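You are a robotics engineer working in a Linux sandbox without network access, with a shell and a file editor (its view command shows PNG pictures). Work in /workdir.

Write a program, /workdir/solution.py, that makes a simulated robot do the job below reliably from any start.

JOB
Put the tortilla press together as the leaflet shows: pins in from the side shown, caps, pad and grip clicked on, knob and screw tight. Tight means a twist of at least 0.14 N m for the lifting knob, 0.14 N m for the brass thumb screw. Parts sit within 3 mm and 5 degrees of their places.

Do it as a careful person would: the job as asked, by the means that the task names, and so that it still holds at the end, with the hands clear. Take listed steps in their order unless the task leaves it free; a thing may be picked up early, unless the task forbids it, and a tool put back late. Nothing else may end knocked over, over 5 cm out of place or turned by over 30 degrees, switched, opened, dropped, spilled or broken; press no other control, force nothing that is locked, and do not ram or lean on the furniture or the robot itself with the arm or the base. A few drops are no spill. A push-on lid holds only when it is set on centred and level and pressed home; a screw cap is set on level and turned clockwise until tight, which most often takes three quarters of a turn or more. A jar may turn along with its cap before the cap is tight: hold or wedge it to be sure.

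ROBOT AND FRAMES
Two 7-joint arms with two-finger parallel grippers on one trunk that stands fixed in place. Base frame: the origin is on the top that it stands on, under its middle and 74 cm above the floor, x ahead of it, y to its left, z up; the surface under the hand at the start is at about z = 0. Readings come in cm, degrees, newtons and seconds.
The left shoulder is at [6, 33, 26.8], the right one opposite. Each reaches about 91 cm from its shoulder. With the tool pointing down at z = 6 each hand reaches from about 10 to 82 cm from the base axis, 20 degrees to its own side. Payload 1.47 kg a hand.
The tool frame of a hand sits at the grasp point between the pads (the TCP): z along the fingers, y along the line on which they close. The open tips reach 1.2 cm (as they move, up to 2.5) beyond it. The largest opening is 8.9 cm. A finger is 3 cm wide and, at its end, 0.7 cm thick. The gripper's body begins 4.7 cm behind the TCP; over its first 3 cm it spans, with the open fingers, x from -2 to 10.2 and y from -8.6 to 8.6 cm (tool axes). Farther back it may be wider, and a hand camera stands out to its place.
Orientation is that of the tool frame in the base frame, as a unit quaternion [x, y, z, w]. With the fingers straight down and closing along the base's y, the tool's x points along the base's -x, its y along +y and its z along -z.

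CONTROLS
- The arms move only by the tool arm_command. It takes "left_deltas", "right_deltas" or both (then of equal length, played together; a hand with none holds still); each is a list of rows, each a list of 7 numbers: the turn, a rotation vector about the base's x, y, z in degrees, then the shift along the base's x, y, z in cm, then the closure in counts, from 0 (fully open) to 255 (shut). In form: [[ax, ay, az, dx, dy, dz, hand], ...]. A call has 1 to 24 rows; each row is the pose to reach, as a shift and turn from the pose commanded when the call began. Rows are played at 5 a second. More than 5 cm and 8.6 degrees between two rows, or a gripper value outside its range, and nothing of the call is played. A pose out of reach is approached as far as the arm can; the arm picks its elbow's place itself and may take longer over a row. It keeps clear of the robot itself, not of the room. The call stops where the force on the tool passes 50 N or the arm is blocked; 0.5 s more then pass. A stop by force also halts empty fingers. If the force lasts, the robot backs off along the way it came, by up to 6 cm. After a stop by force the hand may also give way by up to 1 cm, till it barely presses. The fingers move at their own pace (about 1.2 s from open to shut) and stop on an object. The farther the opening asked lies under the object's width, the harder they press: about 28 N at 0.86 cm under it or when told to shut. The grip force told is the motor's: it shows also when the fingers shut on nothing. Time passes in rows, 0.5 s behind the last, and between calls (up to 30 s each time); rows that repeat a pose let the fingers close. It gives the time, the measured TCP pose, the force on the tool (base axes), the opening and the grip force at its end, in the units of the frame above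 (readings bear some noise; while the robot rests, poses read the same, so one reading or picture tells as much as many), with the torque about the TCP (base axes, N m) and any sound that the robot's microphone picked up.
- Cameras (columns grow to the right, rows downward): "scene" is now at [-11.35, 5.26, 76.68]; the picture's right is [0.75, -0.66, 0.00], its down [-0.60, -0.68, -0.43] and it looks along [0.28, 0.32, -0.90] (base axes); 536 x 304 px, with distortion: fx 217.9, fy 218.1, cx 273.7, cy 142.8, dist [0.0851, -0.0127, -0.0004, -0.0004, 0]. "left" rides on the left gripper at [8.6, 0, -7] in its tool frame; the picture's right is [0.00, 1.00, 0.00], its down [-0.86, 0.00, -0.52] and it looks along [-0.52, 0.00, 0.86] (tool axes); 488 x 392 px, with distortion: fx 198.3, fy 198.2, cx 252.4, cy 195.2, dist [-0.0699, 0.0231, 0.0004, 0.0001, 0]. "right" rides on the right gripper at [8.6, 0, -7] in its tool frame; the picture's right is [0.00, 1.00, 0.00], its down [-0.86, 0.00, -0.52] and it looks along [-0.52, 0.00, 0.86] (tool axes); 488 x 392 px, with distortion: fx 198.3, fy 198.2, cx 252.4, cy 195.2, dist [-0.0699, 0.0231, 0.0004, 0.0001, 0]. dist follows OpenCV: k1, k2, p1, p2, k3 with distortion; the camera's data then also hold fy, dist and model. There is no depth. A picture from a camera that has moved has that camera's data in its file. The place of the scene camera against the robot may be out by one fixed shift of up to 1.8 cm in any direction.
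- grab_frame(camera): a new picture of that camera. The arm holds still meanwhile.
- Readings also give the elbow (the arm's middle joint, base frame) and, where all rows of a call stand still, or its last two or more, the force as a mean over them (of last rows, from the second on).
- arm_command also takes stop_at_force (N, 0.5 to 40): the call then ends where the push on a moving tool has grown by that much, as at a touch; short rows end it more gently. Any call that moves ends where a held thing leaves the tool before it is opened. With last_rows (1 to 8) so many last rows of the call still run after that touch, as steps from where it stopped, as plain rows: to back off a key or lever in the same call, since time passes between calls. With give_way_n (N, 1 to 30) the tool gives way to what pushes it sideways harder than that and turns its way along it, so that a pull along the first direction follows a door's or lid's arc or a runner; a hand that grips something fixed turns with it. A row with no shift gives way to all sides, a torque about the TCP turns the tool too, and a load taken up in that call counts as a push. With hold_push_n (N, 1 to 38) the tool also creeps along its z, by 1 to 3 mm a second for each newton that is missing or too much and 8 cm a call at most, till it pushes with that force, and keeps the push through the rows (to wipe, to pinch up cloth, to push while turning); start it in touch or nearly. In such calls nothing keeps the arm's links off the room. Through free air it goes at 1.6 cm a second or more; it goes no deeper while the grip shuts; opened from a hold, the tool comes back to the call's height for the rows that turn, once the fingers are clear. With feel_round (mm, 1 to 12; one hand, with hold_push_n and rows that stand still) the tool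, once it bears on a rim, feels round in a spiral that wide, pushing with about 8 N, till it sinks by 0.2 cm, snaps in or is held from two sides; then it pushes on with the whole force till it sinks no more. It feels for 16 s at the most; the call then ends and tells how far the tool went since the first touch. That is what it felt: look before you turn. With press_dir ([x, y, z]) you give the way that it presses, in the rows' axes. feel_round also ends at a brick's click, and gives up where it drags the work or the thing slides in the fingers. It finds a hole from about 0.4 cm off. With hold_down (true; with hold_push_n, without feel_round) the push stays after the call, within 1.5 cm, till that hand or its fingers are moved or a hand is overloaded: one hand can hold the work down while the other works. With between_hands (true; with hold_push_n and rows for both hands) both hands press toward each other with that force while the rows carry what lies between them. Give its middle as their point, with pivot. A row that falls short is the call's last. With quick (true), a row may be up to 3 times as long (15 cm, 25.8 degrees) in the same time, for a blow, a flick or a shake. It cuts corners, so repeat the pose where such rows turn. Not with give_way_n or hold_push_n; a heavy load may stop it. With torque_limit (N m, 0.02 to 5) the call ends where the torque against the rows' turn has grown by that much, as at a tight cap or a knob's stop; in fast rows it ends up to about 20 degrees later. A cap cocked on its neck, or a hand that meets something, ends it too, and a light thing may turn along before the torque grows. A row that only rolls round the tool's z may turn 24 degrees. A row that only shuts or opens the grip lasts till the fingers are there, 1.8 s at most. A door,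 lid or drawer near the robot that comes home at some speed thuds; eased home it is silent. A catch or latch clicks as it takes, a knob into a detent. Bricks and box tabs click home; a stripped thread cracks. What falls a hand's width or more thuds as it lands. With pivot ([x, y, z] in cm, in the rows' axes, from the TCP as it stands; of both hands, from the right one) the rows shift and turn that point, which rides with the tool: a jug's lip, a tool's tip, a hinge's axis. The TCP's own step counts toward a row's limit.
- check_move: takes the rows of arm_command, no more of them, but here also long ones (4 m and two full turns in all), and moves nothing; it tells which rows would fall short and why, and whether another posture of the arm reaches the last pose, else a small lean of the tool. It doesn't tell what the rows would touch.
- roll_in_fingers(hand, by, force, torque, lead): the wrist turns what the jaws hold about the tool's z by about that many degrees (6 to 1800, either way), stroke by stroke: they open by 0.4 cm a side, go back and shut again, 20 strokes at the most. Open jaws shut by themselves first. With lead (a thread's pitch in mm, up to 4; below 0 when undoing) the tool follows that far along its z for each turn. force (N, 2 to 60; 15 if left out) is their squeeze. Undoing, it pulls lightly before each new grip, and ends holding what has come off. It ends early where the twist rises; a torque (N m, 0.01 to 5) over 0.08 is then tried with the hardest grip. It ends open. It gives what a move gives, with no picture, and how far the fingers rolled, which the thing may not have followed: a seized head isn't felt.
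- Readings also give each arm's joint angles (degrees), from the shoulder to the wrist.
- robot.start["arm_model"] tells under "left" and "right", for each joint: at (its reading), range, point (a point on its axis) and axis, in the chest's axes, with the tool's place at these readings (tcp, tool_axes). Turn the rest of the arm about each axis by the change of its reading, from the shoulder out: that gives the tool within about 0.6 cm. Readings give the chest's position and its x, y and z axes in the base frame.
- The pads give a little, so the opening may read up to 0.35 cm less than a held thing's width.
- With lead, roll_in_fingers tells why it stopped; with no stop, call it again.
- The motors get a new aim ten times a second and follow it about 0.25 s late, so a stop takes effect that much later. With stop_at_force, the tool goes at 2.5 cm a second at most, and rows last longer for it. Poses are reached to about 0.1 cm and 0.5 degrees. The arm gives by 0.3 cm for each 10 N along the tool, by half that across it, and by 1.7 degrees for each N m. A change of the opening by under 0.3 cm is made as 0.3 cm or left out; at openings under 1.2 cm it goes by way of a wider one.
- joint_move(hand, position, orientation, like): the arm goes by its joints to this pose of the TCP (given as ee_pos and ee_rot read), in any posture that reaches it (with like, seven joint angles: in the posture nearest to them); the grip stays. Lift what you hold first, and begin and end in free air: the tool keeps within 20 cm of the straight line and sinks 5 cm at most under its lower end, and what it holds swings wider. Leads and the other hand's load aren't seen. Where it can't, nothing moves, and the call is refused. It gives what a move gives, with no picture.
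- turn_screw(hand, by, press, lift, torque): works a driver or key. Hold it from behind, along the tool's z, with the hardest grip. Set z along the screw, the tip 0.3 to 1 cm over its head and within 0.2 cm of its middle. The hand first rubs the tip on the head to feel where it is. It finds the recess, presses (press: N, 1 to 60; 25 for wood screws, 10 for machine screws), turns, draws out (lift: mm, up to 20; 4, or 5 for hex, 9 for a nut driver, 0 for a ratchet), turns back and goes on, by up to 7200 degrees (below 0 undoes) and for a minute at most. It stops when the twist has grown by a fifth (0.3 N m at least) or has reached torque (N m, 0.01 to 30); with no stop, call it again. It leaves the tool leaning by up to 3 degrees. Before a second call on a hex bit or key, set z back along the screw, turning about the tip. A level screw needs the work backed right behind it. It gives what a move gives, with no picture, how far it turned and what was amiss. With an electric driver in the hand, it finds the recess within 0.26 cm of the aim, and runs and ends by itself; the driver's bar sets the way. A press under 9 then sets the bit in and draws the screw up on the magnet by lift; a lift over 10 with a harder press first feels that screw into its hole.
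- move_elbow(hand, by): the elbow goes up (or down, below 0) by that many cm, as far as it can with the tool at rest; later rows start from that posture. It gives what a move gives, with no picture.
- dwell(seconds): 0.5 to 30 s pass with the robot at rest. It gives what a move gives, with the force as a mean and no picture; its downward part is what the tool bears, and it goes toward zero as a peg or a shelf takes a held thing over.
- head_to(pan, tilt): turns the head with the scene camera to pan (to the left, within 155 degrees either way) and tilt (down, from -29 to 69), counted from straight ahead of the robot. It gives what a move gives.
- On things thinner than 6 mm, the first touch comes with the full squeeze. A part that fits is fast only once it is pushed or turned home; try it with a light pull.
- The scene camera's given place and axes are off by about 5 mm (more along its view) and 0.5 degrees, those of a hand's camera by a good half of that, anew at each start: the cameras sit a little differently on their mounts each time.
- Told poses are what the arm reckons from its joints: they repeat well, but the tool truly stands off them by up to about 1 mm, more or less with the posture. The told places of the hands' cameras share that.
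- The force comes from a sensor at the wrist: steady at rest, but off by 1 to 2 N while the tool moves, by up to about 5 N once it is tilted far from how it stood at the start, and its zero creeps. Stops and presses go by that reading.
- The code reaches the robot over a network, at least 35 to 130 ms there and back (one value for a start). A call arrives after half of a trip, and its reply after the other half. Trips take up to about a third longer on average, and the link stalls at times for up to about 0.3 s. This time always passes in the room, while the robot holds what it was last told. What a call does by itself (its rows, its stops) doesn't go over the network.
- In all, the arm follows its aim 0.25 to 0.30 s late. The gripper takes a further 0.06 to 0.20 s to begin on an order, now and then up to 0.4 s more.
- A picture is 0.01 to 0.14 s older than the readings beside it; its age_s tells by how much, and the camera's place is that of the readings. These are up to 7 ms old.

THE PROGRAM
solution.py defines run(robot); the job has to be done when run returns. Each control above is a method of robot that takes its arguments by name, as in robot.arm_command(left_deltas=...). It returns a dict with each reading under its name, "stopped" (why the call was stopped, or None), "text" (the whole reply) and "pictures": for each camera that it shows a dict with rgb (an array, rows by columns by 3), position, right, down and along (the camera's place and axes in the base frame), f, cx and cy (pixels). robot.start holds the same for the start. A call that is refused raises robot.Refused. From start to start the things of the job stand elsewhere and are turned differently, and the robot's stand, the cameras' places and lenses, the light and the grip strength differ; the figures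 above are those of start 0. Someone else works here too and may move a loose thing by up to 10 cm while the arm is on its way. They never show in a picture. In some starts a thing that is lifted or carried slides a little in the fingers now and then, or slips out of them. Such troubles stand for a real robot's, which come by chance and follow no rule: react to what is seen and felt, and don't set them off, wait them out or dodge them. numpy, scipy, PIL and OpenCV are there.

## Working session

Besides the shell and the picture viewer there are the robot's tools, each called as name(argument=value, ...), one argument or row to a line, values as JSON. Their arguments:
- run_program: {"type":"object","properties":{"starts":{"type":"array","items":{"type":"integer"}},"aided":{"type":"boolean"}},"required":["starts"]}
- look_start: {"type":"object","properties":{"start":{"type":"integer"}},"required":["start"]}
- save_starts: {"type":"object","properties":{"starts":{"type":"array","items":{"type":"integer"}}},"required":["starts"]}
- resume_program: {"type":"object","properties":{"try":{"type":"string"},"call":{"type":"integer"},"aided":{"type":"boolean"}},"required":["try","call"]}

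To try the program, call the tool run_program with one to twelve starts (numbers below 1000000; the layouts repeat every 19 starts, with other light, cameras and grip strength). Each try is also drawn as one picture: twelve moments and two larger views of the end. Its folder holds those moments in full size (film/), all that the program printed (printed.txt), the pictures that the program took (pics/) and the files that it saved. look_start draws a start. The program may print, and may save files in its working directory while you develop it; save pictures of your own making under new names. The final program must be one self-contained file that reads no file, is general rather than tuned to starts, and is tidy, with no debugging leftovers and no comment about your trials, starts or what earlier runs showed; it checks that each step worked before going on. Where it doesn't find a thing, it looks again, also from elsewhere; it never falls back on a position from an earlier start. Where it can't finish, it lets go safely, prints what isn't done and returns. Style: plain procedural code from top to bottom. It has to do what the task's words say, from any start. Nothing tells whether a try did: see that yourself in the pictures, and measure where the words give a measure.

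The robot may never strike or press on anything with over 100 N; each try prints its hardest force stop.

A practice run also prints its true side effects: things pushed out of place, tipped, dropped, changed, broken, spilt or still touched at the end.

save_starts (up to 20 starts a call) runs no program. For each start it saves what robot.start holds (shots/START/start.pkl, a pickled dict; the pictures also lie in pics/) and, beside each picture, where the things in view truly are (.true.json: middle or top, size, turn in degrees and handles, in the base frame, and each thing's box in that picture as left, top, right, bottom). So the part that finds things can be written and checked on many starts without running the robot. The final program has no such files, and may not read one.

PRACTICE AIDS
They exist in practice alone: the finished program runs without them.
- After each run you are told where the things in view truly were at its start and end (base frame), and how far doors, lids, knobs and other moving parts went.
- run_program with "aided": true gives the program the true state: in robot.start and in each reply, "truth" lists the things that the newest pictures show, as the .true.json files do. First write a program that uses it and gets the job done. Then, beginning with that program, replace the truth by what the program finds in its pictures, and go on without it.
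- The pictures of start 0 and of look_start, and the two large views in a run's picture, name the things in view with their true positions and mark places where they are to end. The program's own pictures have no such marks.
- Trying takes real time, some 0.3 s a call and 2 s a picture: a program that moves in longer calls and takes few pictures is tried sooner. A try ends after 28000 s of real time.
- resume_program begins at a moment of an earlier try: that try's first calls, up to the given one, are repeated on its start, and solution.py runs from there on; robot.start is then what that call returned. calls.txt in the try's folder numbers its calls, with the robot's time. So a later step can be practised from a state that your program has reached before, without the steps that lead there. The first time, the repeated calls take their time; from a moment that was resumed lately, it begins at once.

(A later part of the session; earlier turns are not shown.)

```bash
cd /workdir && cat src/i_plan.py src/j_motion.py
```

```text
# ---------------------------------------------------------------- choosing grasps

# The width at which the jaws meet a part, and how far they open to take it.
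WIDTH = {"base": 5.8, "liner": 1.4, "plate": 1.2, "lever": 1.4, "pin": 1.57, "cap": 1.57, "grip": 1.9, "pad": 2.4,
         "knob": 2.75, "screw": 2.45}
OPENING = {kind: width + (1.4 if kind == "cap" else 1.9) for kind, width in WIDTH.items()}
# Round parts: the stretch of the axis that the jaws can hold.
STRETCH = {"pin": (7.3, 9.1), "cap": (0, 1.78), "grip": (2.2, 5.6), "pad": (0, 1.3), "knob": (1.6, 2.7), "screw": (1.5, 2.62)}
# Grasps that leave a round part free to go on: the tool's slants to the axis, how near to the part's origin
# the fingers come, and how far they reach past the axis.
FITTING = {"pin": ((90,), (7.6,), (0.9, 0.6, 0.4)), "cap": ((90,), (1.28,), (0.55, 0.4)), "grip": ((90, 75, 105), (2.45,), (0.8, 0.5)),
           "pad": ((0, 15, 30, 45), (0.3, 0.5), (1.5, 1.1, 0.7)),
           "knob": ((0, 15, 30, 45, 60), (1.2, 1.6, 2.0), (1.5, 1.1, 0.7)),
           "screw": ((0, 15, 30, 45, 60), (1.2, 1.6, 2.0), (1.5, 1.1, 0.7))}
# Other parts: the lowest points of the finger tips, the best side for the camera, and the leans allowed.
HANDLES = {"base": ([(0, 9.9, 1.3), (0, -9.9, 1.3)], 90, (0, -15, 15)),
           "liner": ([(9.3, 0, 0.5)], -90, (0, -15, 15, -30, 30)), "plate": ([(0, 3.0, 0.9)], 90, (0, -10, 10, -20, 20)),
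           "lever": ([(0, 7.0, 2.8)], -90, (0, -10, 10, -20, 20))}
# From how far away a part goes to its seat, along its own z.
LEAD_IN = {"liner": 1.2, "plate": 2.7, "lever": 2.8, "pin": 7.7, "cap": 1.7, "grip": 7.9, "pad": 1.6, "knob": 1.8, "screw": 1.7}
THREADED = ("knob", "screw")
FIRST_TURN = flat(0, 0, -40)
HOVER = 13.0
FAILED = []   # hands and tool frames that the robot could not get to
BUSY = ["left"]   # the hand that is not parked


def round_grasps(kind, slants, lows, beyonds):
    """Tool frames in a round part's axes, with what speaks against each."""
    tools, costs, tip = [], [], tip_reach(WIDTH[kind])
    stretch = np.outer(np.linspace(*STRETCH[kind], 30), Z)
    length = np.ptp(STRETCH[kind])
    for slant, low, beyond, side in itertools.product(slants, lows, beyonds, (1, -1)):
        s, c = np.sin(np.radians(slant)), np.cos(np.radians(slant))
        axes = axes_about((-s, 0, -c), (side * c, 0, -side * s))
        T = frame(np.array([1.5 * abs(c) - beyond, 0, low + 1.5 * s]) - axes[:, 2] * tip, axes)
        local = at(inverse(T), stretch)
        held = length * np.mean((abs(local[:, 0]) < 1.5) & (local[:, 2] < tip - 0.2))
        if held > 0.42:
            blind = side < 0 and kind in ("pin", "cap", "grip")
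            askew = kind in THREADED and (slant, beyond) != (0, 1.5)
            tools.append(T)
            costs.append(4 * max(0, 1 - held / min(length, 2.5)) + abs(1.5 - beyond) + 3 * blind + 1.5 * askew)
    return np.array(tools), np.array(costs) - min(costs)


def tip_at(point, yaw, lean, opening):
    """The tool frame in which the lowest edge of the finger tips is as high as a point, and their middle over it."""
    return pointing_down(point + Z * 1.5 * abs(np.sin(np.radians(lean))), yaw, lean) @ frame(-Z * tip_reach(opening))


def grasps(kind, fitting):
    if kind in HANDLES:
        points, yaw, leans = HANDLES[kind]
        choices, blind = list(itertools.product(points, (0, 180), leans)), 2.0 if fitting and kind != "liner" else 0.2
        return (np.array([tip_at(point, yaw + turned, lean, WIDTH[kind]) for point, turned, lean in choices]),
                np.array([blind * turned / 180 for _, turned, _ in choices]))
    if fitting:
        return round_grasps(kind, *FITTING[kind])
    first, last = STRETCH[kind]
    slants = (75, 90, 105) if kind in ("pin", "grip") else range(0, 181, 15)
    return round_grasps(kind, slants, np.arange(first - 2.85, last - 0.4, 0.3), (0.4, 0.7, 1.1, 1.5, 1.9, 2.3))


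def spins(name, T):
    """All the frames that put a part in the same place."""
    if kind_of(name) in HANDLES:
        return T[None]
    level = frame(T[:3, 3], axes_about(T[:3, 2], Z if abs(T[2, 2]) < 0.9 else X))
    return np.array([level @ flat(0, 0, spin) for spin in range(0, 360, 10)])


def raised(T, height):
    T = np.array(T)
    T[..., 2, 3] = np.maximum(T[..., 2, 3], height)
    return T


def strain(hand, tools, openings, maps, limit=2000):
    """What speaks against each of some tool frames: infinite where the hand would touch something or can't get there."""
    exact, narrow, padded, strange = maps
    lean, roll = np.degrees(np.arccos(np.clip(-tools[:, 2, 2], -1, 1))), abs(tools[:, 2, 1])
    cost = np.where((lean < 67) & (roll < 0.52), (lean / 30) ** 2 + (roll / 0.3) ** 2 + 0.4 * (hand not in BUSY), np.inf)
    for failed_hand, T in FAILED:
        if failed_hand == hand:
            near = ramp(np.linalg.norm(tools[:, :2, 3] - T[:2, 3], axis=1), 6, 2)
            cost += near * (1.5 + 7 * ramp(abs(tools[:, :3, :3] - T[:3, :3]).max(axis=(1, 2)), 0.6, 0.1))
    live = np.flatnonzero(np.isfinite(cost))
    fingers = spread(tools[live], np.vstack([finger_points(opening) for opening in openings]))
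    clear = headroom(fingers, exact)
    live, fingers, clear = live[clear > 0.08], fingers[clear > 0.08], clear[clear > 0.08]
    body = spread(tools[live], body_points(max(openings)))
    above, beside = headroom(body, padded), np.minimum(room_from_robot(hand, body), room_from_robot(hand, fingers))
    extra = 2 * ramp(clear, 0.3, 0.08) + 1.2 * (headroom(fingers, narrow) < 0) + 0.4 * (headroom(fingers, padded) < 0)
    extra += ramp(above, 2.5, 0.6) + 2 * ramp(beside, 2.5, 0)
    extra += 8 * (strange[cells(fingers)] * (fingers[..., 2] < 3)).mean(axis=1) + 4 * (strange[cells(body)] * ramp(body[..., 2], 14, 4)).max(axis=1)
    cost[live] += np.where((above > 0.6) & (beside > 0), extra, np.inf)
    total, live = np.full(len(tools), np.inf), live[np.argsort(cost[live])[:limit]]
    live = live[np.isfinite(cost[live])]
    if len(live):
        q, reached = postures(hand, np.concatenate([tools[live], raised(tools[live], HOVER)]))
        awkward = 1.5 * ramp(q[:, 3], 170, 178) + 5 * ramp(q[:, 3], 70, 30) + abs(q[:, 2]) / 15
        awkward += ramp(abs(q[:, 6]), 140, 171) + abs(q[:, 6]) / 500
        total[live] = cost[live] + np.where(reached, awkward, np.inf).reshape(2, -1).max(axis=0)
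    return total


def placing_strain(name, hand, goals, tools, fitting):
    """What speaks against bringing a part to each goal with each grasp, as a table of grasps by goals."""
    kind, maps = kind_of(name), obstacles(name, *family(name))
    stages = [np.eye(4)]
    if fitting and kind in THREADED:
        stages += [FIRST_TURN]
    if fitting and kind in ("pin", "cap", "grip"):
        stages += [frame(Z * back) for back in np.arange(LEAD_IN[kind], 0, -2.7)]
    costs = [strain(hand, ((goals @ stage)[None] @ tools[:, None]).reshape(-1, 4, 4), (WIDTH[kind], WIDTH[kind] + 1.2)[:1 if count else 2], maps)
             for count, stage in enumerate(stages)]
    return np.max(costs, axis=0).reshape(len(tools), len(goals))


def taking_strain(name, hand, starts, tools):
    """What speaks against taking a part at each start with each grasp, as a table of grasps by starts."""
    openings = WIDTH[kind_of(name)], OPENING[kind_of(name)]
    return strain(hand, (starts[None] @ tools[:, None]).reshape(-1, 4, 4), openings, obstacles(name), 6000).reshape(len(tools), len(starts))


def best_way(name, start, goals, fitting, extra=0.0, hands=HANDS):
    """The hand, grasp, start frame and goal frame that bring a part from its start to one of some goals, or None."""
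    starts, ways = spins(name, start), []
    tools, costs = grasps(kind_of(name), fitting)
    for hand in hands if len(goals) else ():
        taking = taking_strain(name, hand, starts, tools)
        usable = np.flatnonzero(np.isfinite(taking.min(axis=1)))
        if len(usable):
            placing = placing_strain(name, hand, goals, tools[usable], fitting) + extra
            total = costs[usable] + taking[usable].min(axis=1) + placing.min(axis=1)
            best = total.argmin()
            ways.append({"cost": total[best], "hand": hand, "grasp": tools[usable[best]], "fitting": fitting,
                         "start": starts[taking[usable[best]].argmin()], "goal": goals[placing[best].argmin()]})
    return cheapest(ways)


def cheapest(ways):
    return min((way for way in ways if way and np.isfinite(way["cost"])), key=lambda way: way["cost"], default=None)


def way_to_seat(name, start):
    return best_way(name, start, spins(name, seat_of(name)), True)


def seat_is_open(name):
    """Whether either hand could bring a part to its seat."""
    goals, tools = spins(name, seat_of(name)), grasps(kind_of(name), True)[0]
    return any(np.isfinite(placing_strain(name, hand, goals, tools, True).min()) for hand in HANDS)


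def free_spots(name, count):
    """Points of the bare table with room to set a part down, the handiest first."""
    radius = np.linalg.norm((CORNERS[kind_of(name)] - MIDDLE[kind_of(name)])[:, :2 if kind_of(name) in HANDLES else 3], axis=1).max()
    free = ROOM["bare"] & ~footprint(all_but(name), 0.5) & (GRID[..., 1] > WORLD["board"][1, 3] - 18)
    spare = cv2.distanceTransform(free.astype(np.uint8), cv2.DIST_L2, 5) * CELL - radius
    left, right, trunk = (np.linalg.norm(GRID - centre[:2], axis=-1) for centre in (SHOULDER["left"], SHOULDER["right"], np.zeros(2)))
    handy = np.minimum(spare, 6) - 0.5 * np.maximum(28 - np.minimum(left, right), 0) - 0.5 * np.maximum(20 - trunk, 0)
    handy -= 0.1 * np.maximum(np.maximum(left, right) - 66, 0) + 0.5 * np.maximum(GRID[..., 0] - 43, 0)
    handy[spare < (0.0 if radius > 6 else 1.5)] = -np.inf
    spots = []
    while len(spots) < count and np.isfinite(handy.max()):
        spots.append(GRID[np.unravel_index(handy.argmax(), handy.shape)])
        handy[np.linalg.norm(GRID - spots[-1], axis=-1) < 7] = -np.inf
    return spots


def releases(name, spot, tilts, drops=(0.0,)):
    """Frames in which a part may be let go over a spot, with what speaks against each. The first tilt is the best."""
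    frames, costs = [], []
    for tilt, drop, yaw in itertools.product(tilts, drops, range(0, 360, 30)):
        for spin in (0,) if kind_of(name) in HANDLES else (0, 180):
            frames.append(resting(name, spot, yaw, tilt, drop) @ flat(0, 0, spin))
            costs.append(3 * drop + abs(tilt - tilts[0]) / 10)
    return np.array(frames), np.array(costs)


def way_by_table(name, start):
    """A way to a place on the table from which the part gets to its seat more easily, or None.

    A part that lies the wrong way up is turned by about a quarter at a time."""
    kind, rest, ways = kind_of(name), rest_of(name, start), []
    options = [((rest,), (0.0,))] if rest in {"pad": (0,), "cap": (90,)}.get(kind, (0, 57, 69, 85.5, 90)) else []
    if rest == 180 or kind == "cap" and rest == 0:
        options.append(((90, 105) if rest else (90, 75, 60), (0.0, 0.4, 0.8, 1.2)))
    elif kind == "pad" and rest == 90:
        options.append(((0, 15, 30), (0.0, 0.4, 0.8)))
    elif kind in THREADED and rest:
        options.append(((0,) if kind == "knob" else (57,), (0.0,)))
    for spot in free_spots(name, 8):
        for (tilts, drops), hand in itertools.product(options, HANDS):
            goals, extra = releases(name, spot, tilts, drops)
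            way = best_way(name, start, goals, False, extra, (hand,))
            if way:
                onward = way_to_seat(name, way["goal"]) if len(drops) == 1 else {"cost": 6.0}
                ways += [{**way, "cost": way["cost"] + onward["cost"] + 3}] if onward else []
        if len(ways) >= 3:
            break
    return cheapest(ways)


def slidable(name, goals):
    """For each of some frames, whether a thing can be slid there over the bare table."""
    others = all_but(name, *family(name))
    taken = ~ROOM["bare"] | footprint(others, 1.0 if name == "base" else 0.5)
    if name == "base":
        taken |= footprint({other: T for other, T in others.items() if kind_of(other) in RESTS and other not in BEARER}, 3.0)
    outline = np.vstack([at(inverse(WORLD[name]) @ WORLD[part], CORNERS[kind_of(part)][::2]) for part in [name] + family(name)])
    before, after = at(WORLD[name], outline), spread(goals, outline)
    return np.all([taken[cells(before + (after - before) * share)].sum(axis=1) <= taken[cells(before)].sum() * (1 - share)
                   for share in (0.5, 0.75, 1.0)], axis=0)


def cramping(bases):
    """For each of some frames of the base, how much room the hands lack for the work that is left."""
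    points = [(0, 14, 0), (-5, -2.2, 0), (5, -2.2, 0)]
    for end, y in (("back", HINGE_Y), ("front", -HINGE_Y)):
        needs = ((-4.8,), (6.5, 8.0) * (end + " cap" not in DONE), (-12.4, -10.5, -8.5, -6.5) * (BEARER.get(end + " pin") != "base"))
        points += [(x, y, 0) for need in needs for x in need]
    points = spread(bases, np.array(points))
    tall = cv2.distanceTransform((heights(all_but("base", *family("base"))) < 2.5).astype(np.uint8), cv2.DIST_L2, 5) * CELL
    pedestal = np.min([np.linalg.norm((points - SHOULDER[hand])[..., :2], axis=-1) for hand in HANDS], axis=0)
    lacks = [19 - pedestal, 13 - np.linalg.norm(points, axis=-1), ROOM["sheets"][cells(points + 4 * X)] / 3, 3 * (3.8 - tall[cells(points[:, 1:])])]
    return sum(np.maximum(lack.max(axis=1), 0) for lack in lacks)


def roomier_places(yaws, gain):
    """The best few frames that the base can be slid to for more room, with what speaks against each."""
    base, moves = WORLD["base"], np.array(list(itertools.product(range(-12, 13), range(-12, 13), yaws)))
    places = np.array([shifted(base, (dx, dy, 0)) @ flat(0, 0, yaw) for dx, dy, yaw in moves])
    costs = cramping(places) + 0.2 * np.hypot(*moves[:, :2].T) + 0.1 * abs(moves[:, :2] @ base[:2, 0]) + 0.05 * abs(moves[:, 2])
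    usable = np.flatnonzero(slidable("base", places) & (costs < cramping(base[None])[0] - gain))
    best = usable[np.argsort(costs[usable])[:16]]
    return places[best], costs[best]


def handier_places(name):
    """Frames that a loose part can be slid to and then be taken from, with what speaks against each."""
    places = np.array([shifted(WORLD[name], turn(Z, way) @ X * 5.5) for way in range(0, 360, 20)])
    places, tools = places[slidable(name, places)], grasps(kind_of(name), False)[0][::1 if name in HANDLES else 5]
    return places, np.array([min(taking_strain(name, hand, spins(name, place), tools).min() for hand in HANDS) for place in places])


def way_to_shove(name, places, costs):
    """The hand and the tool's frames at start and end with which the shut fingers shove a thing to one of some places, or None."""
    things, ways = [name] + family(name), []
    own, middle = heights({thing: WORLD[thing] for thing in things}), at(WORLD[name], MIDDLE[kind_of(name)] * (name not in ("liner", "plate")))
    stances = np.array([tip_at(np.r_[middle[:2], 1.4 if name == "base" else 0.15], yaw, lean, 0)
                        for yaw in range(0, 360, 30) for lean in (0, 15, 30, 45, -15, -30)])
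    fingers, backs = spread(stances, finger_points(0)), np.arange(17, -1, -0.25)
    for place, cost in zip(places, costs):
        shift, starts = (place - WORLD[name])[:3, 3], stances.copy()
        touching = np.array([headroom(fingers - unit(shift) * back, own) < 0 for back in backs])
        starts[:, :3, 3] -= np.outer(backs[touching.argmax(axis=0)] + 1.0, unit(shift))
        ends = shifted(starts, shift + 0.8 * unit(shift))
        for hand in HANDS if np.isfinite(cost) else ():
            total = np.max([strain(hand, starts, (0,), obstacles())] +
                           [strain(hand, tools, (0,), obstacles(*things)) for tools in ((starts + ends) / 2, ends)], axis=0)
            ways.append({"cost": cost + total.min(), "hand": hand, "start": starts[total.argmin()], "end": ends[total.argmin()]})
    return cheapest(ways)


# ---------------------------------------------------------------- moving the arms

NOW = {}    # the robot, its latest readings, and how many snaps it has heard
CLOSURE = {"left": 0, "right": 0}
LOAD = {}   # the part that is held: name, hand, the way planned, and its frame in the tool's axes as taken and as last seen
LOST = {}   # the things to be looked for, each with the point where it was last
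PARK = {"left": pointing_down((26, 77, 38), 70), "right": pointing_down((26, -38, 36), 0)}


class Trouble(Exception):
    """A step did not go as it should."""


def tool(hand):
    return frame(NOW[hand + "_ee_pos"], Rotation.from_quat(NOW[hand + "_ee_rot"]).as_matrix())


def gap(hand):
    return NOW[hand + "_finger_gap"]


def joints_of(hand):
    return np.array(NOW[hand + "_joint angles"], float)


def load_frame():
    return tool(LOAD["hand"]) @ LOAD["frame"]


def forget(name):
    """Notes that a thing has to be looked for again."""
    if LOAD.get("name") == name:
        LOST[name] = middle_of(name, load_frame())
        LOAD.clear()
    else:
        LOST[name] = middle_of(name, WORLD[name])
    if name not in ("base", "board"):
        WORLD.pop(name, None)
        BEARER.pop(name, None)


def lose(name, why):
    forget(name)
    raise Trouble("the %s %s" % (name, why))


def call(control, **arguments):
    """Runs one of the robot's controls and notes its readings. Tells why it stopped or was refused, if it was."""
    try:
        NOW.update(getattr(NOW["robot"], control)(**arguments))
    except NOW["robot"].Refused as refusal:
        return str(refusal)
    NOW["snaps"] += any(line.startswith("heard") and "snap" in line for line in NOW["text"].splitlines())
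    if LOAD and gap(LOAD["hand"]) < WIDTH[kind_of(LOAD["name"])] / 2:
        lose(LOAD["name"], "has slipped out of the fingers")
    return NOW["stopped"]


def play(hand, frames, **options):
    """Moves the tool through some frames, five a second."""
    here = tool(hand)
    for first in range(0, len(frames), 20):
        batch = frames[first:first + 20]
        rows = [[*map(float, rotation_between(here, T)), *map(float, T[:3, 3] - here[:3, 3]), CLOSURE[hand]] for T in batch]
        stopped, here = call("arm_command", **{hand + "_deltas": rows}, **options), batch[-1]
        if stopped:
            return stopped
    return None


def move(hand, goal, step=3.0, **options):
    """Moves the tool in a straight line."""
    here = tool(hand)
    shift, turning = goal[:3, 3] - here[:3, 3], rotation_between(here, goal)
    count = max(1, int(np.ceil(max(np.linalg.norm(shift) / step, np.linalg.norm(turning) / 7))))
    frames = [frame(here[:3, 3] + shift * k / count, turn(turning, np.linalg.norm(turning) * k / count) @ here[:3, :3]) for k in range(1, count + 1)]
    return play(hand, frames + frames[-1:], **options)


def apart(A, B):
    """How far two frames differ, with six degrees counted as a centimetre."""
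    return float(max(np.linalg.norm(A[:3, 3] - B[:3, 3]), np.linalg.norm(rotation_between(A, B)) / 6))


def backed(T, distance):
    """A tool frame drawn back upwards, in the plane of the pads."""
    up = unit(Z - T[:3, 1] * T[2, 1])
    return shifted(T, unit(2 * up - T[:3, 2]) * distance)


def give_up(hand, goal):
    FAILED.append((hand, goal))
    raise Trouble("the %s hand did not get to %s" % (hand, np.round(goal[:3, 3])))


def settle(hand, goal):
    """Goes to a frame nearby and trims what is left over."""
    for _ in range(3):
        if apart(tool(hand), goal) < 0.08 or move(hand, goal, 1.5):
            break
    if apart(tool(hand), goal) > 0.4:
        give_up(hand, goal)


def push(hand, goal, limit, step=0.3):
    """Moves straight towards a frame till something pushes back. Tells how far short of it the tool ends."""
    left = np.inf
    for _ in range(4):
        stopped = move(hand, goal, step, stop_at_force=limit)
        before, left = left, np.linalg.norm(goal[:3, 3] - tool(hand)[:3, 3])
        if not stopped or left < 0.15 or before - left < 0.12:
            break
    if not stopped and left > 0.6:
        FAILED.append((hand, goal))
    return left


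def set_gap(hand, opening):
    closure = round(float(np.clip(255 * (1 - opening / OPEN_GAP), 0, 255)))
    if closure != CLOSURE[hand] or abs(gap(hand) - opening) > 0.3:
        CLOSURE[hand] = closure
        play(hand, [tool(hand)])


def swing(hand, goal):
    """Moves an arm by its joints, into the posture with the elbow up."""
    return call("joint_move", hand=hand, position=goal[:3, 3].tolist(), like=postures(hand, goal[None])[0][0].tolist(),
                orientation=Rotation.from_matrix(goal[:3, :3]).as_quat().tolist())


def hand_points(hand):
    """Points all over a hand and what it holds, in the tool's axes."""
    held = [at(LOAD["frame"], joined(shape_of(LOAD["name"]))["points"][::3])] if LOAD else []
    return np.vstack([finger_points(gap(hand)), body_points(gap(hand)), *held])


def route(hand, goal):
    """Closely spaced frames along a low, clear way from above the tool to above a goal."""
    here, share = tool(hand), np.linspace(0, 1, 121)
    path = chain(hand, joints_of(hand) + np.outer(share, postures(hand, raised(goal, HOVER)[None])[0][0] - joints_of(hand)))[0]
    path[0], path[-1] = here, goal
    ends = path[[0, -1], :3, 3] - SHOULDER[hand] * [1, 1, 0]
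    bearing, radius, level = (np.interp(share, (0, 1), values) for values in
                              (np.arctan2(ends[:, 1], ends[:, 0]), np.linalg.norm(ends[:, :2], axis=1), ends[:, 2]))
    points, (_, _, padded, strange) = hand_points(hand), obstacles()
    top, ways = np.maximum(np.maximum(padded + 1.3, 6.3), strange * (6.3 if LOAD else 12.5)), []
    for bulge in (0, -3, 3, -7, 7, -12, 12):
        out = np.clip(radius + bulge * np.sin(np.pi * share), min(21, radius.min()), max(66, radius.max()))
        path[:, :3, 3] = SHOULDER[hand] * [1, 1, 0] + np.c_[out * np.cos(bearing), out * np.sin(bearing), 0 * out]
        cloud = spread(path, points)
        need, along = -headroom(cloud, top), np.r_[0, np.linalg.norm(np.diff(cloud, axis=0), axis=-1).max(axis=1).cumsum()]
        path[:, 2, 3] = np.maximum((need - 0.6 * abs(along - along[:, None])).max(axis=1), level)
        squeeze = ramp(room_from_robot(hand, spread(path, points)), 2.5, -2).sum()
        ways.append((path[:, 2, 3].max() + path[:, 2, 3].mean() + 0.15 * abs(bulge) + squeeze, path.copy()))
    return min(ways, key=lambda way: way[0])[1]


def glide(hand, goal):
    """Lifts the tool, takes it across, and lowers it to a goal in free air."""
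    if not LOAD and abs(joints_of(hand)[2] - postures(hand, raised(tool(hand), 18)[None])[0][0, 2]) > 25:
        move(hand, raised(tool(hand), 18))
        swing(hand, tool(hand))
    path = route(hand, goal)
    rows = [path[0]]
    for T, ahead in zip(path, path[1:]):
        if np.linalg.norm(ahead[:3, 3] - rows[-1][:3, 3]) > 4 or np.linalg.norm(rotation_between(rows[-1], ahead)) > 7.8:
            rows.append(T)
    stopped = apart(tool(hand), path[0]) > 0.3 and move(hand, path[0])
    stopped = stopped or play(hand, rows[1:] + [path[-1]] * 2)
    if apart(tool(hand), path[-1]) > 1 and not (stopped and "force" in stopped):
        stopped = move(hand, raised(tool(hand), 17)) or swing(hand, raised(path[-1], 17))
    if stopped or apart(tool(hand), goal) > 0.3 and move(hand, goal) or apart(tool(hand), goal) > 1:
        give_up(hand, goal)


def travel(hand, goal):
    """Takes a hand to a goal, with the other one parked out of its way."""
    if hand not in BUSY:
        glide(OTHER[hand], PARK[OTHER[hand]])
        BUSY[0] = hand
    glide(hand, goal)


def look(hand):
    picture = NOW["robot"].grab_frame(camera=hand)["pictures"][hand]
    loads = [(shape_of(LOAD["name"]), load_frame())] if LOAD else []
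    return make_view(picture, hand, tool(hand), gap(hand), robot_shapes({arm: joints_of(arm) for arm in HANDS}, hand), loads)
```

```bash
cd /workdir && cat src/k_watch.py src/l_steps.py
```

```text
# ---------------------------------------------------------------- keeping track of the parts

SURVEY = {"right": ((30, -14), (19, -5), (30, 12)), "left": ((27, 78), (30, 57), (30, 35))}
SURE = {"base": 1.0, "board": 1.2, "liner": 1.2, "plate": 1.1}   # marks that a search must reach; for other parts less will do


def survey(count):
    """Pictures of the whole table; each count has other viewpoints. The first also tell how the cameras sit."""
    views = []
    for hand, spots in SURVEY.items():
        for (x, y), opening in zip(spots, (OPEN_GAP, 5.0, 2.0)):
            travel(hand, pointing_down((x + 5 * (count % 3), y, 34), 10 + 25 * (count % 3) * np.sign(y), -15))
            set_gap(hand, opening)
            views.append(look(hand))
        if count == 0:
            MOUNT[hand] = fit_mount(views[-3:])[0]
    return views


def views_of(point):
    """Pictures of a point's surroundings from three sides."""
    yaws = np.arange(0, 360, 30)
    tools = np.array([pointing_down((*point[:2], 0), yaw, lean) @ frame((2, 0, -21)) for yaw in yaws for lean in (-10, 10, -30)])
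    costs = {hand: strain(hand, tools, (gap(hand),), obstacles()) for hand in ([LOAD["hand"]] if LOAD else HANDS)}
    hand, views = min(costs, key=lambda hand: np.sort(costs[hand])[:12].clip(0, 30).sum()), []
    while len(views) < 3 and np.isfinite(costs[hand].min()):
        best = costs[hand].argmin()
        costs[hand][abs(wrap(np.repeat(yaws, 3) - yaws[best // 3])) < 50] = np.inf
        travel(hand, tools[best])
        views.append(look(hand))
    return views


def spot(name, views, near=None):
    """Searches some views for a thing, and notes where it is if they show it."""
    others = all_but(name, *family(name))
    if kind_of(name) not in ("base", "board"):
        colour = COLOUR[kind_of(name)]
        alike = {"white": ("white", "metal"), "metal": ("white", "metal")}.get(colour, (colour,))
        others = {other: T for other, T in others.items() if near is None and other != "board" or COLOUR[kind_of(other)] in alike}
    allowed = (GRID[..., 0] > -5) & (ROOM["sheets"] < 8) & ~footprint(others, 0.6)
    if near is not None:
        allowed &= np.linalg.norm(GRID - near[:2], axis=-1) < 16
    elif name != "board" and "board" in WORLD:
        allowed &= GRID[..., 1] > WORLD["board"][1, 3] - 38
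    mark, T = search(name, views, allowed) if views else (0, None)
    if mark > SURE.get(name, 0.85):
        put(name, T)
        LOST.pop(name, None)
        NOW["seen closely"] = near is not None and name
    if name == "board" and name in WORLD and not family(name) and not DONE:
        for part, place in CRADLES.items():
            WORLD[part], BEARER[part] = WORLD[name] @ place, name


def find(name):
    """Looks for a thing on its seat if it was last about there, else round that place, then all over the table."""
    if LOST[name] is not None:
        views, bearer = views_of(LOST[name]), SEATS.get(name, (None,))[0]
        near = bearer in WORLD and np.linalg.norm(LOST[name] - middle_of(name, seat_of(name))) < LEAD_IN[kind_of(name)]
        if near and NOW["troubles"] % 4 != 3 and on_seat(name, views):
            BEARER[name] = bearer
            del LOST[name]
        else:
            spot(name, views, LOST[name])
    if name in LOST and not LOAD:
        views, NOW["surveys"] = survey(NOW["surveys"]), NOW["surveys"] + 1
        for thing in list(LOST):
            spot(thing, views)
        if not LOST:
            map_room(views)
    if name in LOST:
        if LOAD:
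            LOAD["misses"] = np.inf
        raise Trouble("the %s can't be found" % name)


def refit(name, views, freedom=IN_PLACE, pivot=None, starts=NEARBY, enough=0.72):
    """Fits a thing that should be about where it was last seen. Tells whether it is."""
    mark, share, T = 0.0, 0.0, None
    for start in starts:
        if share < enough:
            fitted, met = fit_thing(name, WORLD[name] @ start, views, freedom, pivot)
            colour = 0.2 if name == "base" else min(colour_match(name, fitted, views), 0.4)
            mark, share, T = max((mark, share, T), (met + colour, met, fitted), key=lambda found: found[0])
    found = share > 0.35 and mark > 0.76 - 0.02 * min(NOW["troubles"], 6)
    if found:
        put(name, T)
    return found


def standing_out(name):
    """How far a round part stands out from its seat, along its z."""
    return at(inverse(seat_of(name)), middle_of(name, WORLD[name]))[2] - MIDDLE[kind_of(name)][2]


def on_seat(name, views):
    """Looks for a part on its seat or, if it is round, on the last of its way there. Tells whether it is there."""
    kind, before = kind_of(name), WORLD.get(name)
    put(name, seat_of(name))
    if kind in HANDLES:
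        found = refit(name, views, IN_PLACE * [1, 1, 2, 6, 3, 3])
    else:
        backs = [frame(Z * back) for back in np.arange(0, LEAD_IN[kind] - 0.55, 0.8 if LEAD_IN[kind] > 2 else 0.5)]
        found = refit(name, views, ON_AXIS, WORLD[name] @ frame(MIDDLE[kind]), backs, 1.0)
        found = found and -0.45 < standing_out(name) < ENTRY[kind][0] + 0.7
    if not found and before is None:
        del WORLD[name]
    return found


def check_loose(name, views):
    """Makes sure where a part lies that is about to be taken."""
    kind, T = kind_of(name), WORLD[name]
    if BEARER.get(name) == "board":
        if len(views) == 1 and not refit("board", views, ON_FLOOR):
            lose("board", "has been moved")
        T = WORLD["board"] @ CRADLES[name] if len(views) == 1 else T
        freedom = IN_PLACE * [1, 1, 0.1, 0.3, 0.3, 1.5] * (2 if kind == "lever" else 1)
    else:
        freedom = ON_FLOOR * ([1, 1, 3, 8, 8, 1] if kind in ("liner", "plate", "lever") else 1)
    T = fit_thing(name, T, views, freedom)[0]
    if judged(name, T, views[-1:], freedom / 100, NARROW[-1:])[0] < 0.8:
        lose(name, "is not where it was")
    put(name, T)


def check_bearer(name, views):
    """Makes sure where a part's seat is: first by the whole press, then by the seat's bearer, which may have some play."""
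    for other in SEATS:
        if other in DONE:
            put(other, seat_of(other))
    bearer, before = SEATS[name][0], WORLD["base"]
    pivot = frame(seat_of(name)[:3, 3], before[:3, :3])
    if not refit("base", views, IN_PLACE, pivot):
        lose("base", "has been moved")
    if bearer == "base":
        put("base", fit_thing("base", WORLD["base"], views, IN_PLACE / 2, pivot, NARROW, whole=False)[0])
    else:
        if apart(before, WORLD["base"]) < 0.7:
            put("base", before)
        hinge = WORLD["base"] @ frame((0, HINGE_Y if bearer == "plate" else -HINGE_Y, HINGE_Z))
        refit(bearer, views, HINGED, hinge, [flat(0, 0, yaw) for yaw in (0, 2, -2)])


def check_load(view):
    """Makes sure how the held part sits in the fingers: as it was taken, unless it has clearly slid down."""
    name, hand = LOAD["name"], LOAD["hand"]
    down = unit(-tool(hand)[2, :3] * [1, 0, 1])
    pivot = frame(Z * (tip_reach(gap(hand)) - 0.7), np.column_stack([np.cross(Y, down), Y, down]))
    squashed = np.diag([1, min(1, gap(hand) / 2.12) if name == "grip" else 1, 1, 1])
    fits = [fit(shape_of(name), shifted(squashed @ LOAD["taken"], down * drop), [view], SLID if drop else AS_TAKEN, pivot, NARROW, held=True)
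            for drop in (0, 0.3, 0.6, 0.9, 1.2)]
    T, share = max(fits[1:], key=lambda found: found[1])
    if share < fits[0][1] + (0.22 if kind_of(name) in ("pin", "screw") else 0.13):
        T, share = fits[0]
    if share < 0.48 - 0.03 * NOW["troubles"]:
        LOAD["misses"] = np.inf
        raise Trouble("the %s has turned in the fingers" % name)
    T = inverse(squashed) @ T
    LOAD["frame"] = frame(T[:3, 3], Rotation.from_matrix(T[:3, :3]).as_matrix())
    view["loads"] = [(shape_of(name), load_frame())]
    if NOW["troubles"] < 8 and ends_match(name, load_frame(), [view]) < -0.25:
        LOAD["misses"] = np.inf
        raise Trouble("the %s is held the wrong way round" % name)



# ---------------------------------------------------------------- taking and placing

# How far from its seat a part has entered, the force that ends its way in, and the sideways offsets to try if it misses.
ACROSS = [(0, 0), (0.2, 0), (-0.2, 0), (0, 0.2), (0, -0.2)]
ENTRY = {"liner": (0.0, 3, [(0, 0)]), "plate": (1.3, 3, [(x, 0) for x in (0, 0.1, -0.1, 0.2, -0.2)]),
         "lever": (1.3, 3, [(x, 0) for x in (0, 0.1, -0.1, 0.2, -0.2)]),
         "pin": (6.3, 6, [(0, 0), (0.35, 0), (-0.35, 0), (0.7, 0), (0, 0.3), (0, -0.3)]), "cap": (0.1, 6, [(0, 0)]),
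         "grip": (5.9, 10, [(0, 0), (0.3, 0), (-0.3, 0), (0, 0.25), (0, -0.25)]),
         "pad": (0.2, 4, ACROSS), "knob": (0.55, 4, ACROSS), "screw": (0.85, 4, [(0, 0)])}


def let_go(hand, opening):
    """Opens the fingers and draws them back."""
    if LOAD:
        WORLD[LOAD["name"]] = load_frame()
        LOAD.clear()
    set_gap(hand, opening)
    move(hand, backed(tool(hand), 3.0), 1.0)


def close_at(hand, goal, name):
    """Lowers the open fingers round a part and shuts them on it."""
    kind = kind_of(name)
    settle(hand, backed(goal, 2.5))
    if push(hand, goal, 6, 0.5) > 0.27:
        FAILED.append((hand, goal))
        move(hand, backed(tool(hand), 3.0))
        raise Trouble("the fingers met something on their way to the %s" % name)
    settle(hand, goal)
    set_gap(hand, 0)
    if abs(gap(hand) - WIDTH[kind]) > 0.38:
        let_go(hand, OPENING[kind])
        raise Trouble("the fingers did not close on the %s" % name)


def grasp(name, way):
    """Goes to a loose part, looks where it is now, and shuts the fingers on it. Gives its frame in the tool's axes."""
    hand, start, views = way["hand"], way["start"], []
    travel(hand, shifted(start @ way["grasp"], 8 * Z))
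    set_gap(hand, OPENING[kind_of(name)])
    for _ in range(2):
        if views:
            move(hand, backed(start @ way["grasp"], 2.5))
        views.append(look(hand))
        check_loose(name, views)
        T = WORLD[name]
        start = T if kind_of(name) in HANDLES else frame(T[:3, 3], axes_about(T[:3, 2], start[:3, 0]))
        if apart(start, way["start"]) > 1.5:
            raise Trouble("the %s lies otherwise than it seemed" % name)
    close_at(hand, start @ way["grasp"], name)
    held = inverse(tool(hand)) @ start
    centred = inverse(way["grasp"])
    held[:3, :3] = Rotation.align_vectors([Y], [held[:3, :3] @ centred[1, :3]])[0].as_matrix() @ held[:3, :3]
    held[1, 3] -= at(held, way["grasp"][:3, 3])[1]
    return held


def shove(name, places, costs):
    """Shoves a thing over the table to one of some places with the shut fingers. Tells whether there was a way to."""
    way = way_to_shove(name, places, costs)
    if way:
        hand, start, heavy = way["hand"], way["start"], name == "base"
        travel(hand, shifted(start, 8 * Z))
        set_gap(hand, 0)
        if push(hand, shifted(start, -0.4 * Z), 3, 0.25) > 0.7:
            move(hand, shifted(start, 8 * Z))
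            give_up(hand, start)
        rise = Z * (tool(hand)[2, 3] + 0.12 - start[2, 3])
        move(hand, shifted(start, rise))
        if push(hand, shifted(way["end"], rise), 32 if heavy else 9) > 2.5:
            FAILED.append((hand, start))
        shift = tool(hand)[:3, 3] - start[:3, 3] - rise
        move(hand, shifted(tool(hand), -0.8 * unit(shift)))
        move(hand, backed(tool(hand), 4.0), 1.0)
        put(name, shifted(WORLD[name], shift - 0.8 * unit(shift)))
        forget(name)
    return bool(way)


def make_room(gain=1.5):
    """Slides the base to where the hands have more room, if there is such a place: by its lugs while it is light."""
    places, costs = roomier_places((0, -8, 8, -16, 16), gain)
    way = best_way("base", WORLD["base"], places, False, costs)
    if ("plate" in BEARER or not way) and shove("base", *roomier_places((0,), gain)) or not way:
        return
    hand, held = way["hand"], grasp("base", way)
    goal = way["goal"] @ inverse(held)
    move(hand, shifted(goal, Z * (tool(hand)[2, 3] - goal[2, 3])), 0.5)
    set_gap(hand, OPENING["base"])
    put("base", tool(hand) @ held)
    move(hand, shifted(tool(hand), 6 * Z))
    forget("base")


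def fetch(name):
    """Takes a part in a way that gets it to its seat, or at least nearer to that."""
    if not seat_is_open(name):
        make_room(0.0)
        raise Trouble("there is no room to fit the %s" % name)
    way = way_to_seat(name, WORLD[name])
    if not way or way["cost"] > 8:
        way = cheapest([way, way_by_table(name, WORLD[name])])
    if (not way or way["cost"] > 21) and name not in BEARER and shove(name, *handier_places(name)):
        return
    if not way:
        lose(name, "can't be taken")
    hand, held = way["hand"], grasp(name, way)
    del WORLD[name]
    LOAD.update(name=name, hand=hand, way=way, taken=held, frame=held, misses=0, lay=tool(hand) @ held, cradled=BEARER.pop(name, None))
    if push(hand, shifted(tool(hand), 1.5 * Z), 10, 0.5) > 0.5:
        move(hand, LOAD["lay"] @ inverse(held), 0.5)
        let_go(hand, OPENING[kind_of(name)])
        raise Trouble("the %s is stuck" % name)


def set_down():
    """Puts the held part on the table: where that was planned, else at the handiest free spot, else where it lay."""
    name, hand, way, grasped = LOAD["name"], LOAD["hand"], LOAD["way"], inverse(LOAD["taken"])
    goal = way["goal"]
    if way["fitting"] or LOAD["misses"]:
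        choices = [(LOAD["lay"][None], np.array([50.0 if LOAD["cradled"] else 0.0]))]
        choices += [releases(name, point, (rest_of(name, way["start"]),), (0.0, 0.5)) for point in free_spots(name, 6)]
        goals, costs = map(np.concatenate, zip(*choices))
        costs += placing_strain(name, hand, goals, grasped[None], False)[0] + 0.03 * np.linalg.norm(goals[:, :3, 3] - tool(hand)[:3, 3], axis=1)
        goal = goals[costs.argmin()]
    travel(hand, shifted(goal @ grasped, 4.5 * Z))
    push(hand, goal @ grasped, 4, 0.3)
    let_go(hand, OPENING[kind_of(name)])
    forget(name)


def line_up(name):
    """Carries the held part to the start of its way in. Gives its frame on the seat."""
    hand, lead_in, views = LOAD["hand"], frame(Z * LEAD_IN[kind_of(name)]), []
    goals = spins(name, seat_of(name))
    costs = placing_strain(name, hand, goals, inverse(LOAD["frame"])[None], True)[0]
    if not np.isfinite(costs.min()):
        LOAD["misses"] = np.inf
        raise Trouble("the %s can't be fitted as it is held" % name)
    spin = inverse(seat_of(name)) @ goals[costs.argmin()]
    planned = start = goals[costs.argmin()] @ lead_in @ inverse(LOAD["frame"])
    if name == "plate":
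        asides = np.array([shifted(planned, at(WORLD["base"], offset) - WORLD["base"][:3, 3]) for offset in ((8, 0, 4), (-8, 0, 4), (0, -7, 4))])
        points, maps = spread(asides, hand_points(hand)), obstacles()
        clear = np.minimum(headroom(points, maps[2]), room_from_robot(hand, points)) > 0.8
        travel(hand, asides[(np.minimum(strain(hand, asides, (gap(hand),), maps), 50) + 100 * ~clear).argmin()])
        views.append(look(hand))
    travel(hand, shifted(planned, 3.5 * Z))
    for lowered in (False, True):
        if lowered and push(hand, start, 6, 0.5) > 0.5:
            move(hand, shifted(start, 3.5 * Z))
            raise Trouble("something is in the way of the %s" % name)
        views.append(look(hand))
        if not lowered:
            check_load(views[0])
        check_bearer(name, views)
        start = seat_of(name) @ spin @ lead_in @ inverse(LOAD["frame"])
        if apart(start, planned) > 1.2:
            raise Trouble("the %s or its seat has shifted" % name)
    return seat_of(name) @ spin


def deliver(name):
    """Brings the held part onto its seat and lets go of it."""
    kind, hand = kind_of(name), LOAD["hand"]
    goal, (entry, limit, offsets) = line_up(name), ENTRY[kind]

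    def pose(back, offset=(0, 0)):
        level = axes_about(goal[:3, 2], Z if abs(goal[2, 2]) < 0.9 else goal[:3, 0])
        return shifted(goal, level @ [*offset, back]) @ inverse(LOAD["frame"])

    for offset in offsets:
        settle(hand, pose(LEAD_IN[kind], offset))
        if push(hand, pose(entry, offset), limit, 0.15) < (0.3 if len(offsets) > 1 else 0.7):
            break
        move(hand, pose(LEAD_IN[kind], offset), 0.5)
    else:
        raise Trouble("the %s does not go in" % name)
    if kind in ("plate", "lever", "pin", "grip"):
        home = pose(0.35 if kind == "grip" else -0.1, offset if kind in HANDLES else (0, 0))
        if push(hand, home, limit + (kind != "pin") * 2, 0.2 if kind in HANDLES else 0.4) > (4.5 if kind == "pin" else 0.7):
            move(hand, pose(LEAD_IN[kind]), 0.5)
            DONE.discard({"back pin": "plate", "front pin": "lever"}.get(name))
            raise Trouble("the %s stops short of its seat" % name)
    if kind in THREADED:
        move(hand, shifted(load_frame() @ FIRST_TURN @ inverse(LOAD["frame"]), -0.08 * Z))
    let_go(hand, WIDTH[kind] + 1.2)
    WORLD[name], BEARER[name] = WORLD[name] if kind in THREADED else seat_of(name), SEATS[name][0]
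```

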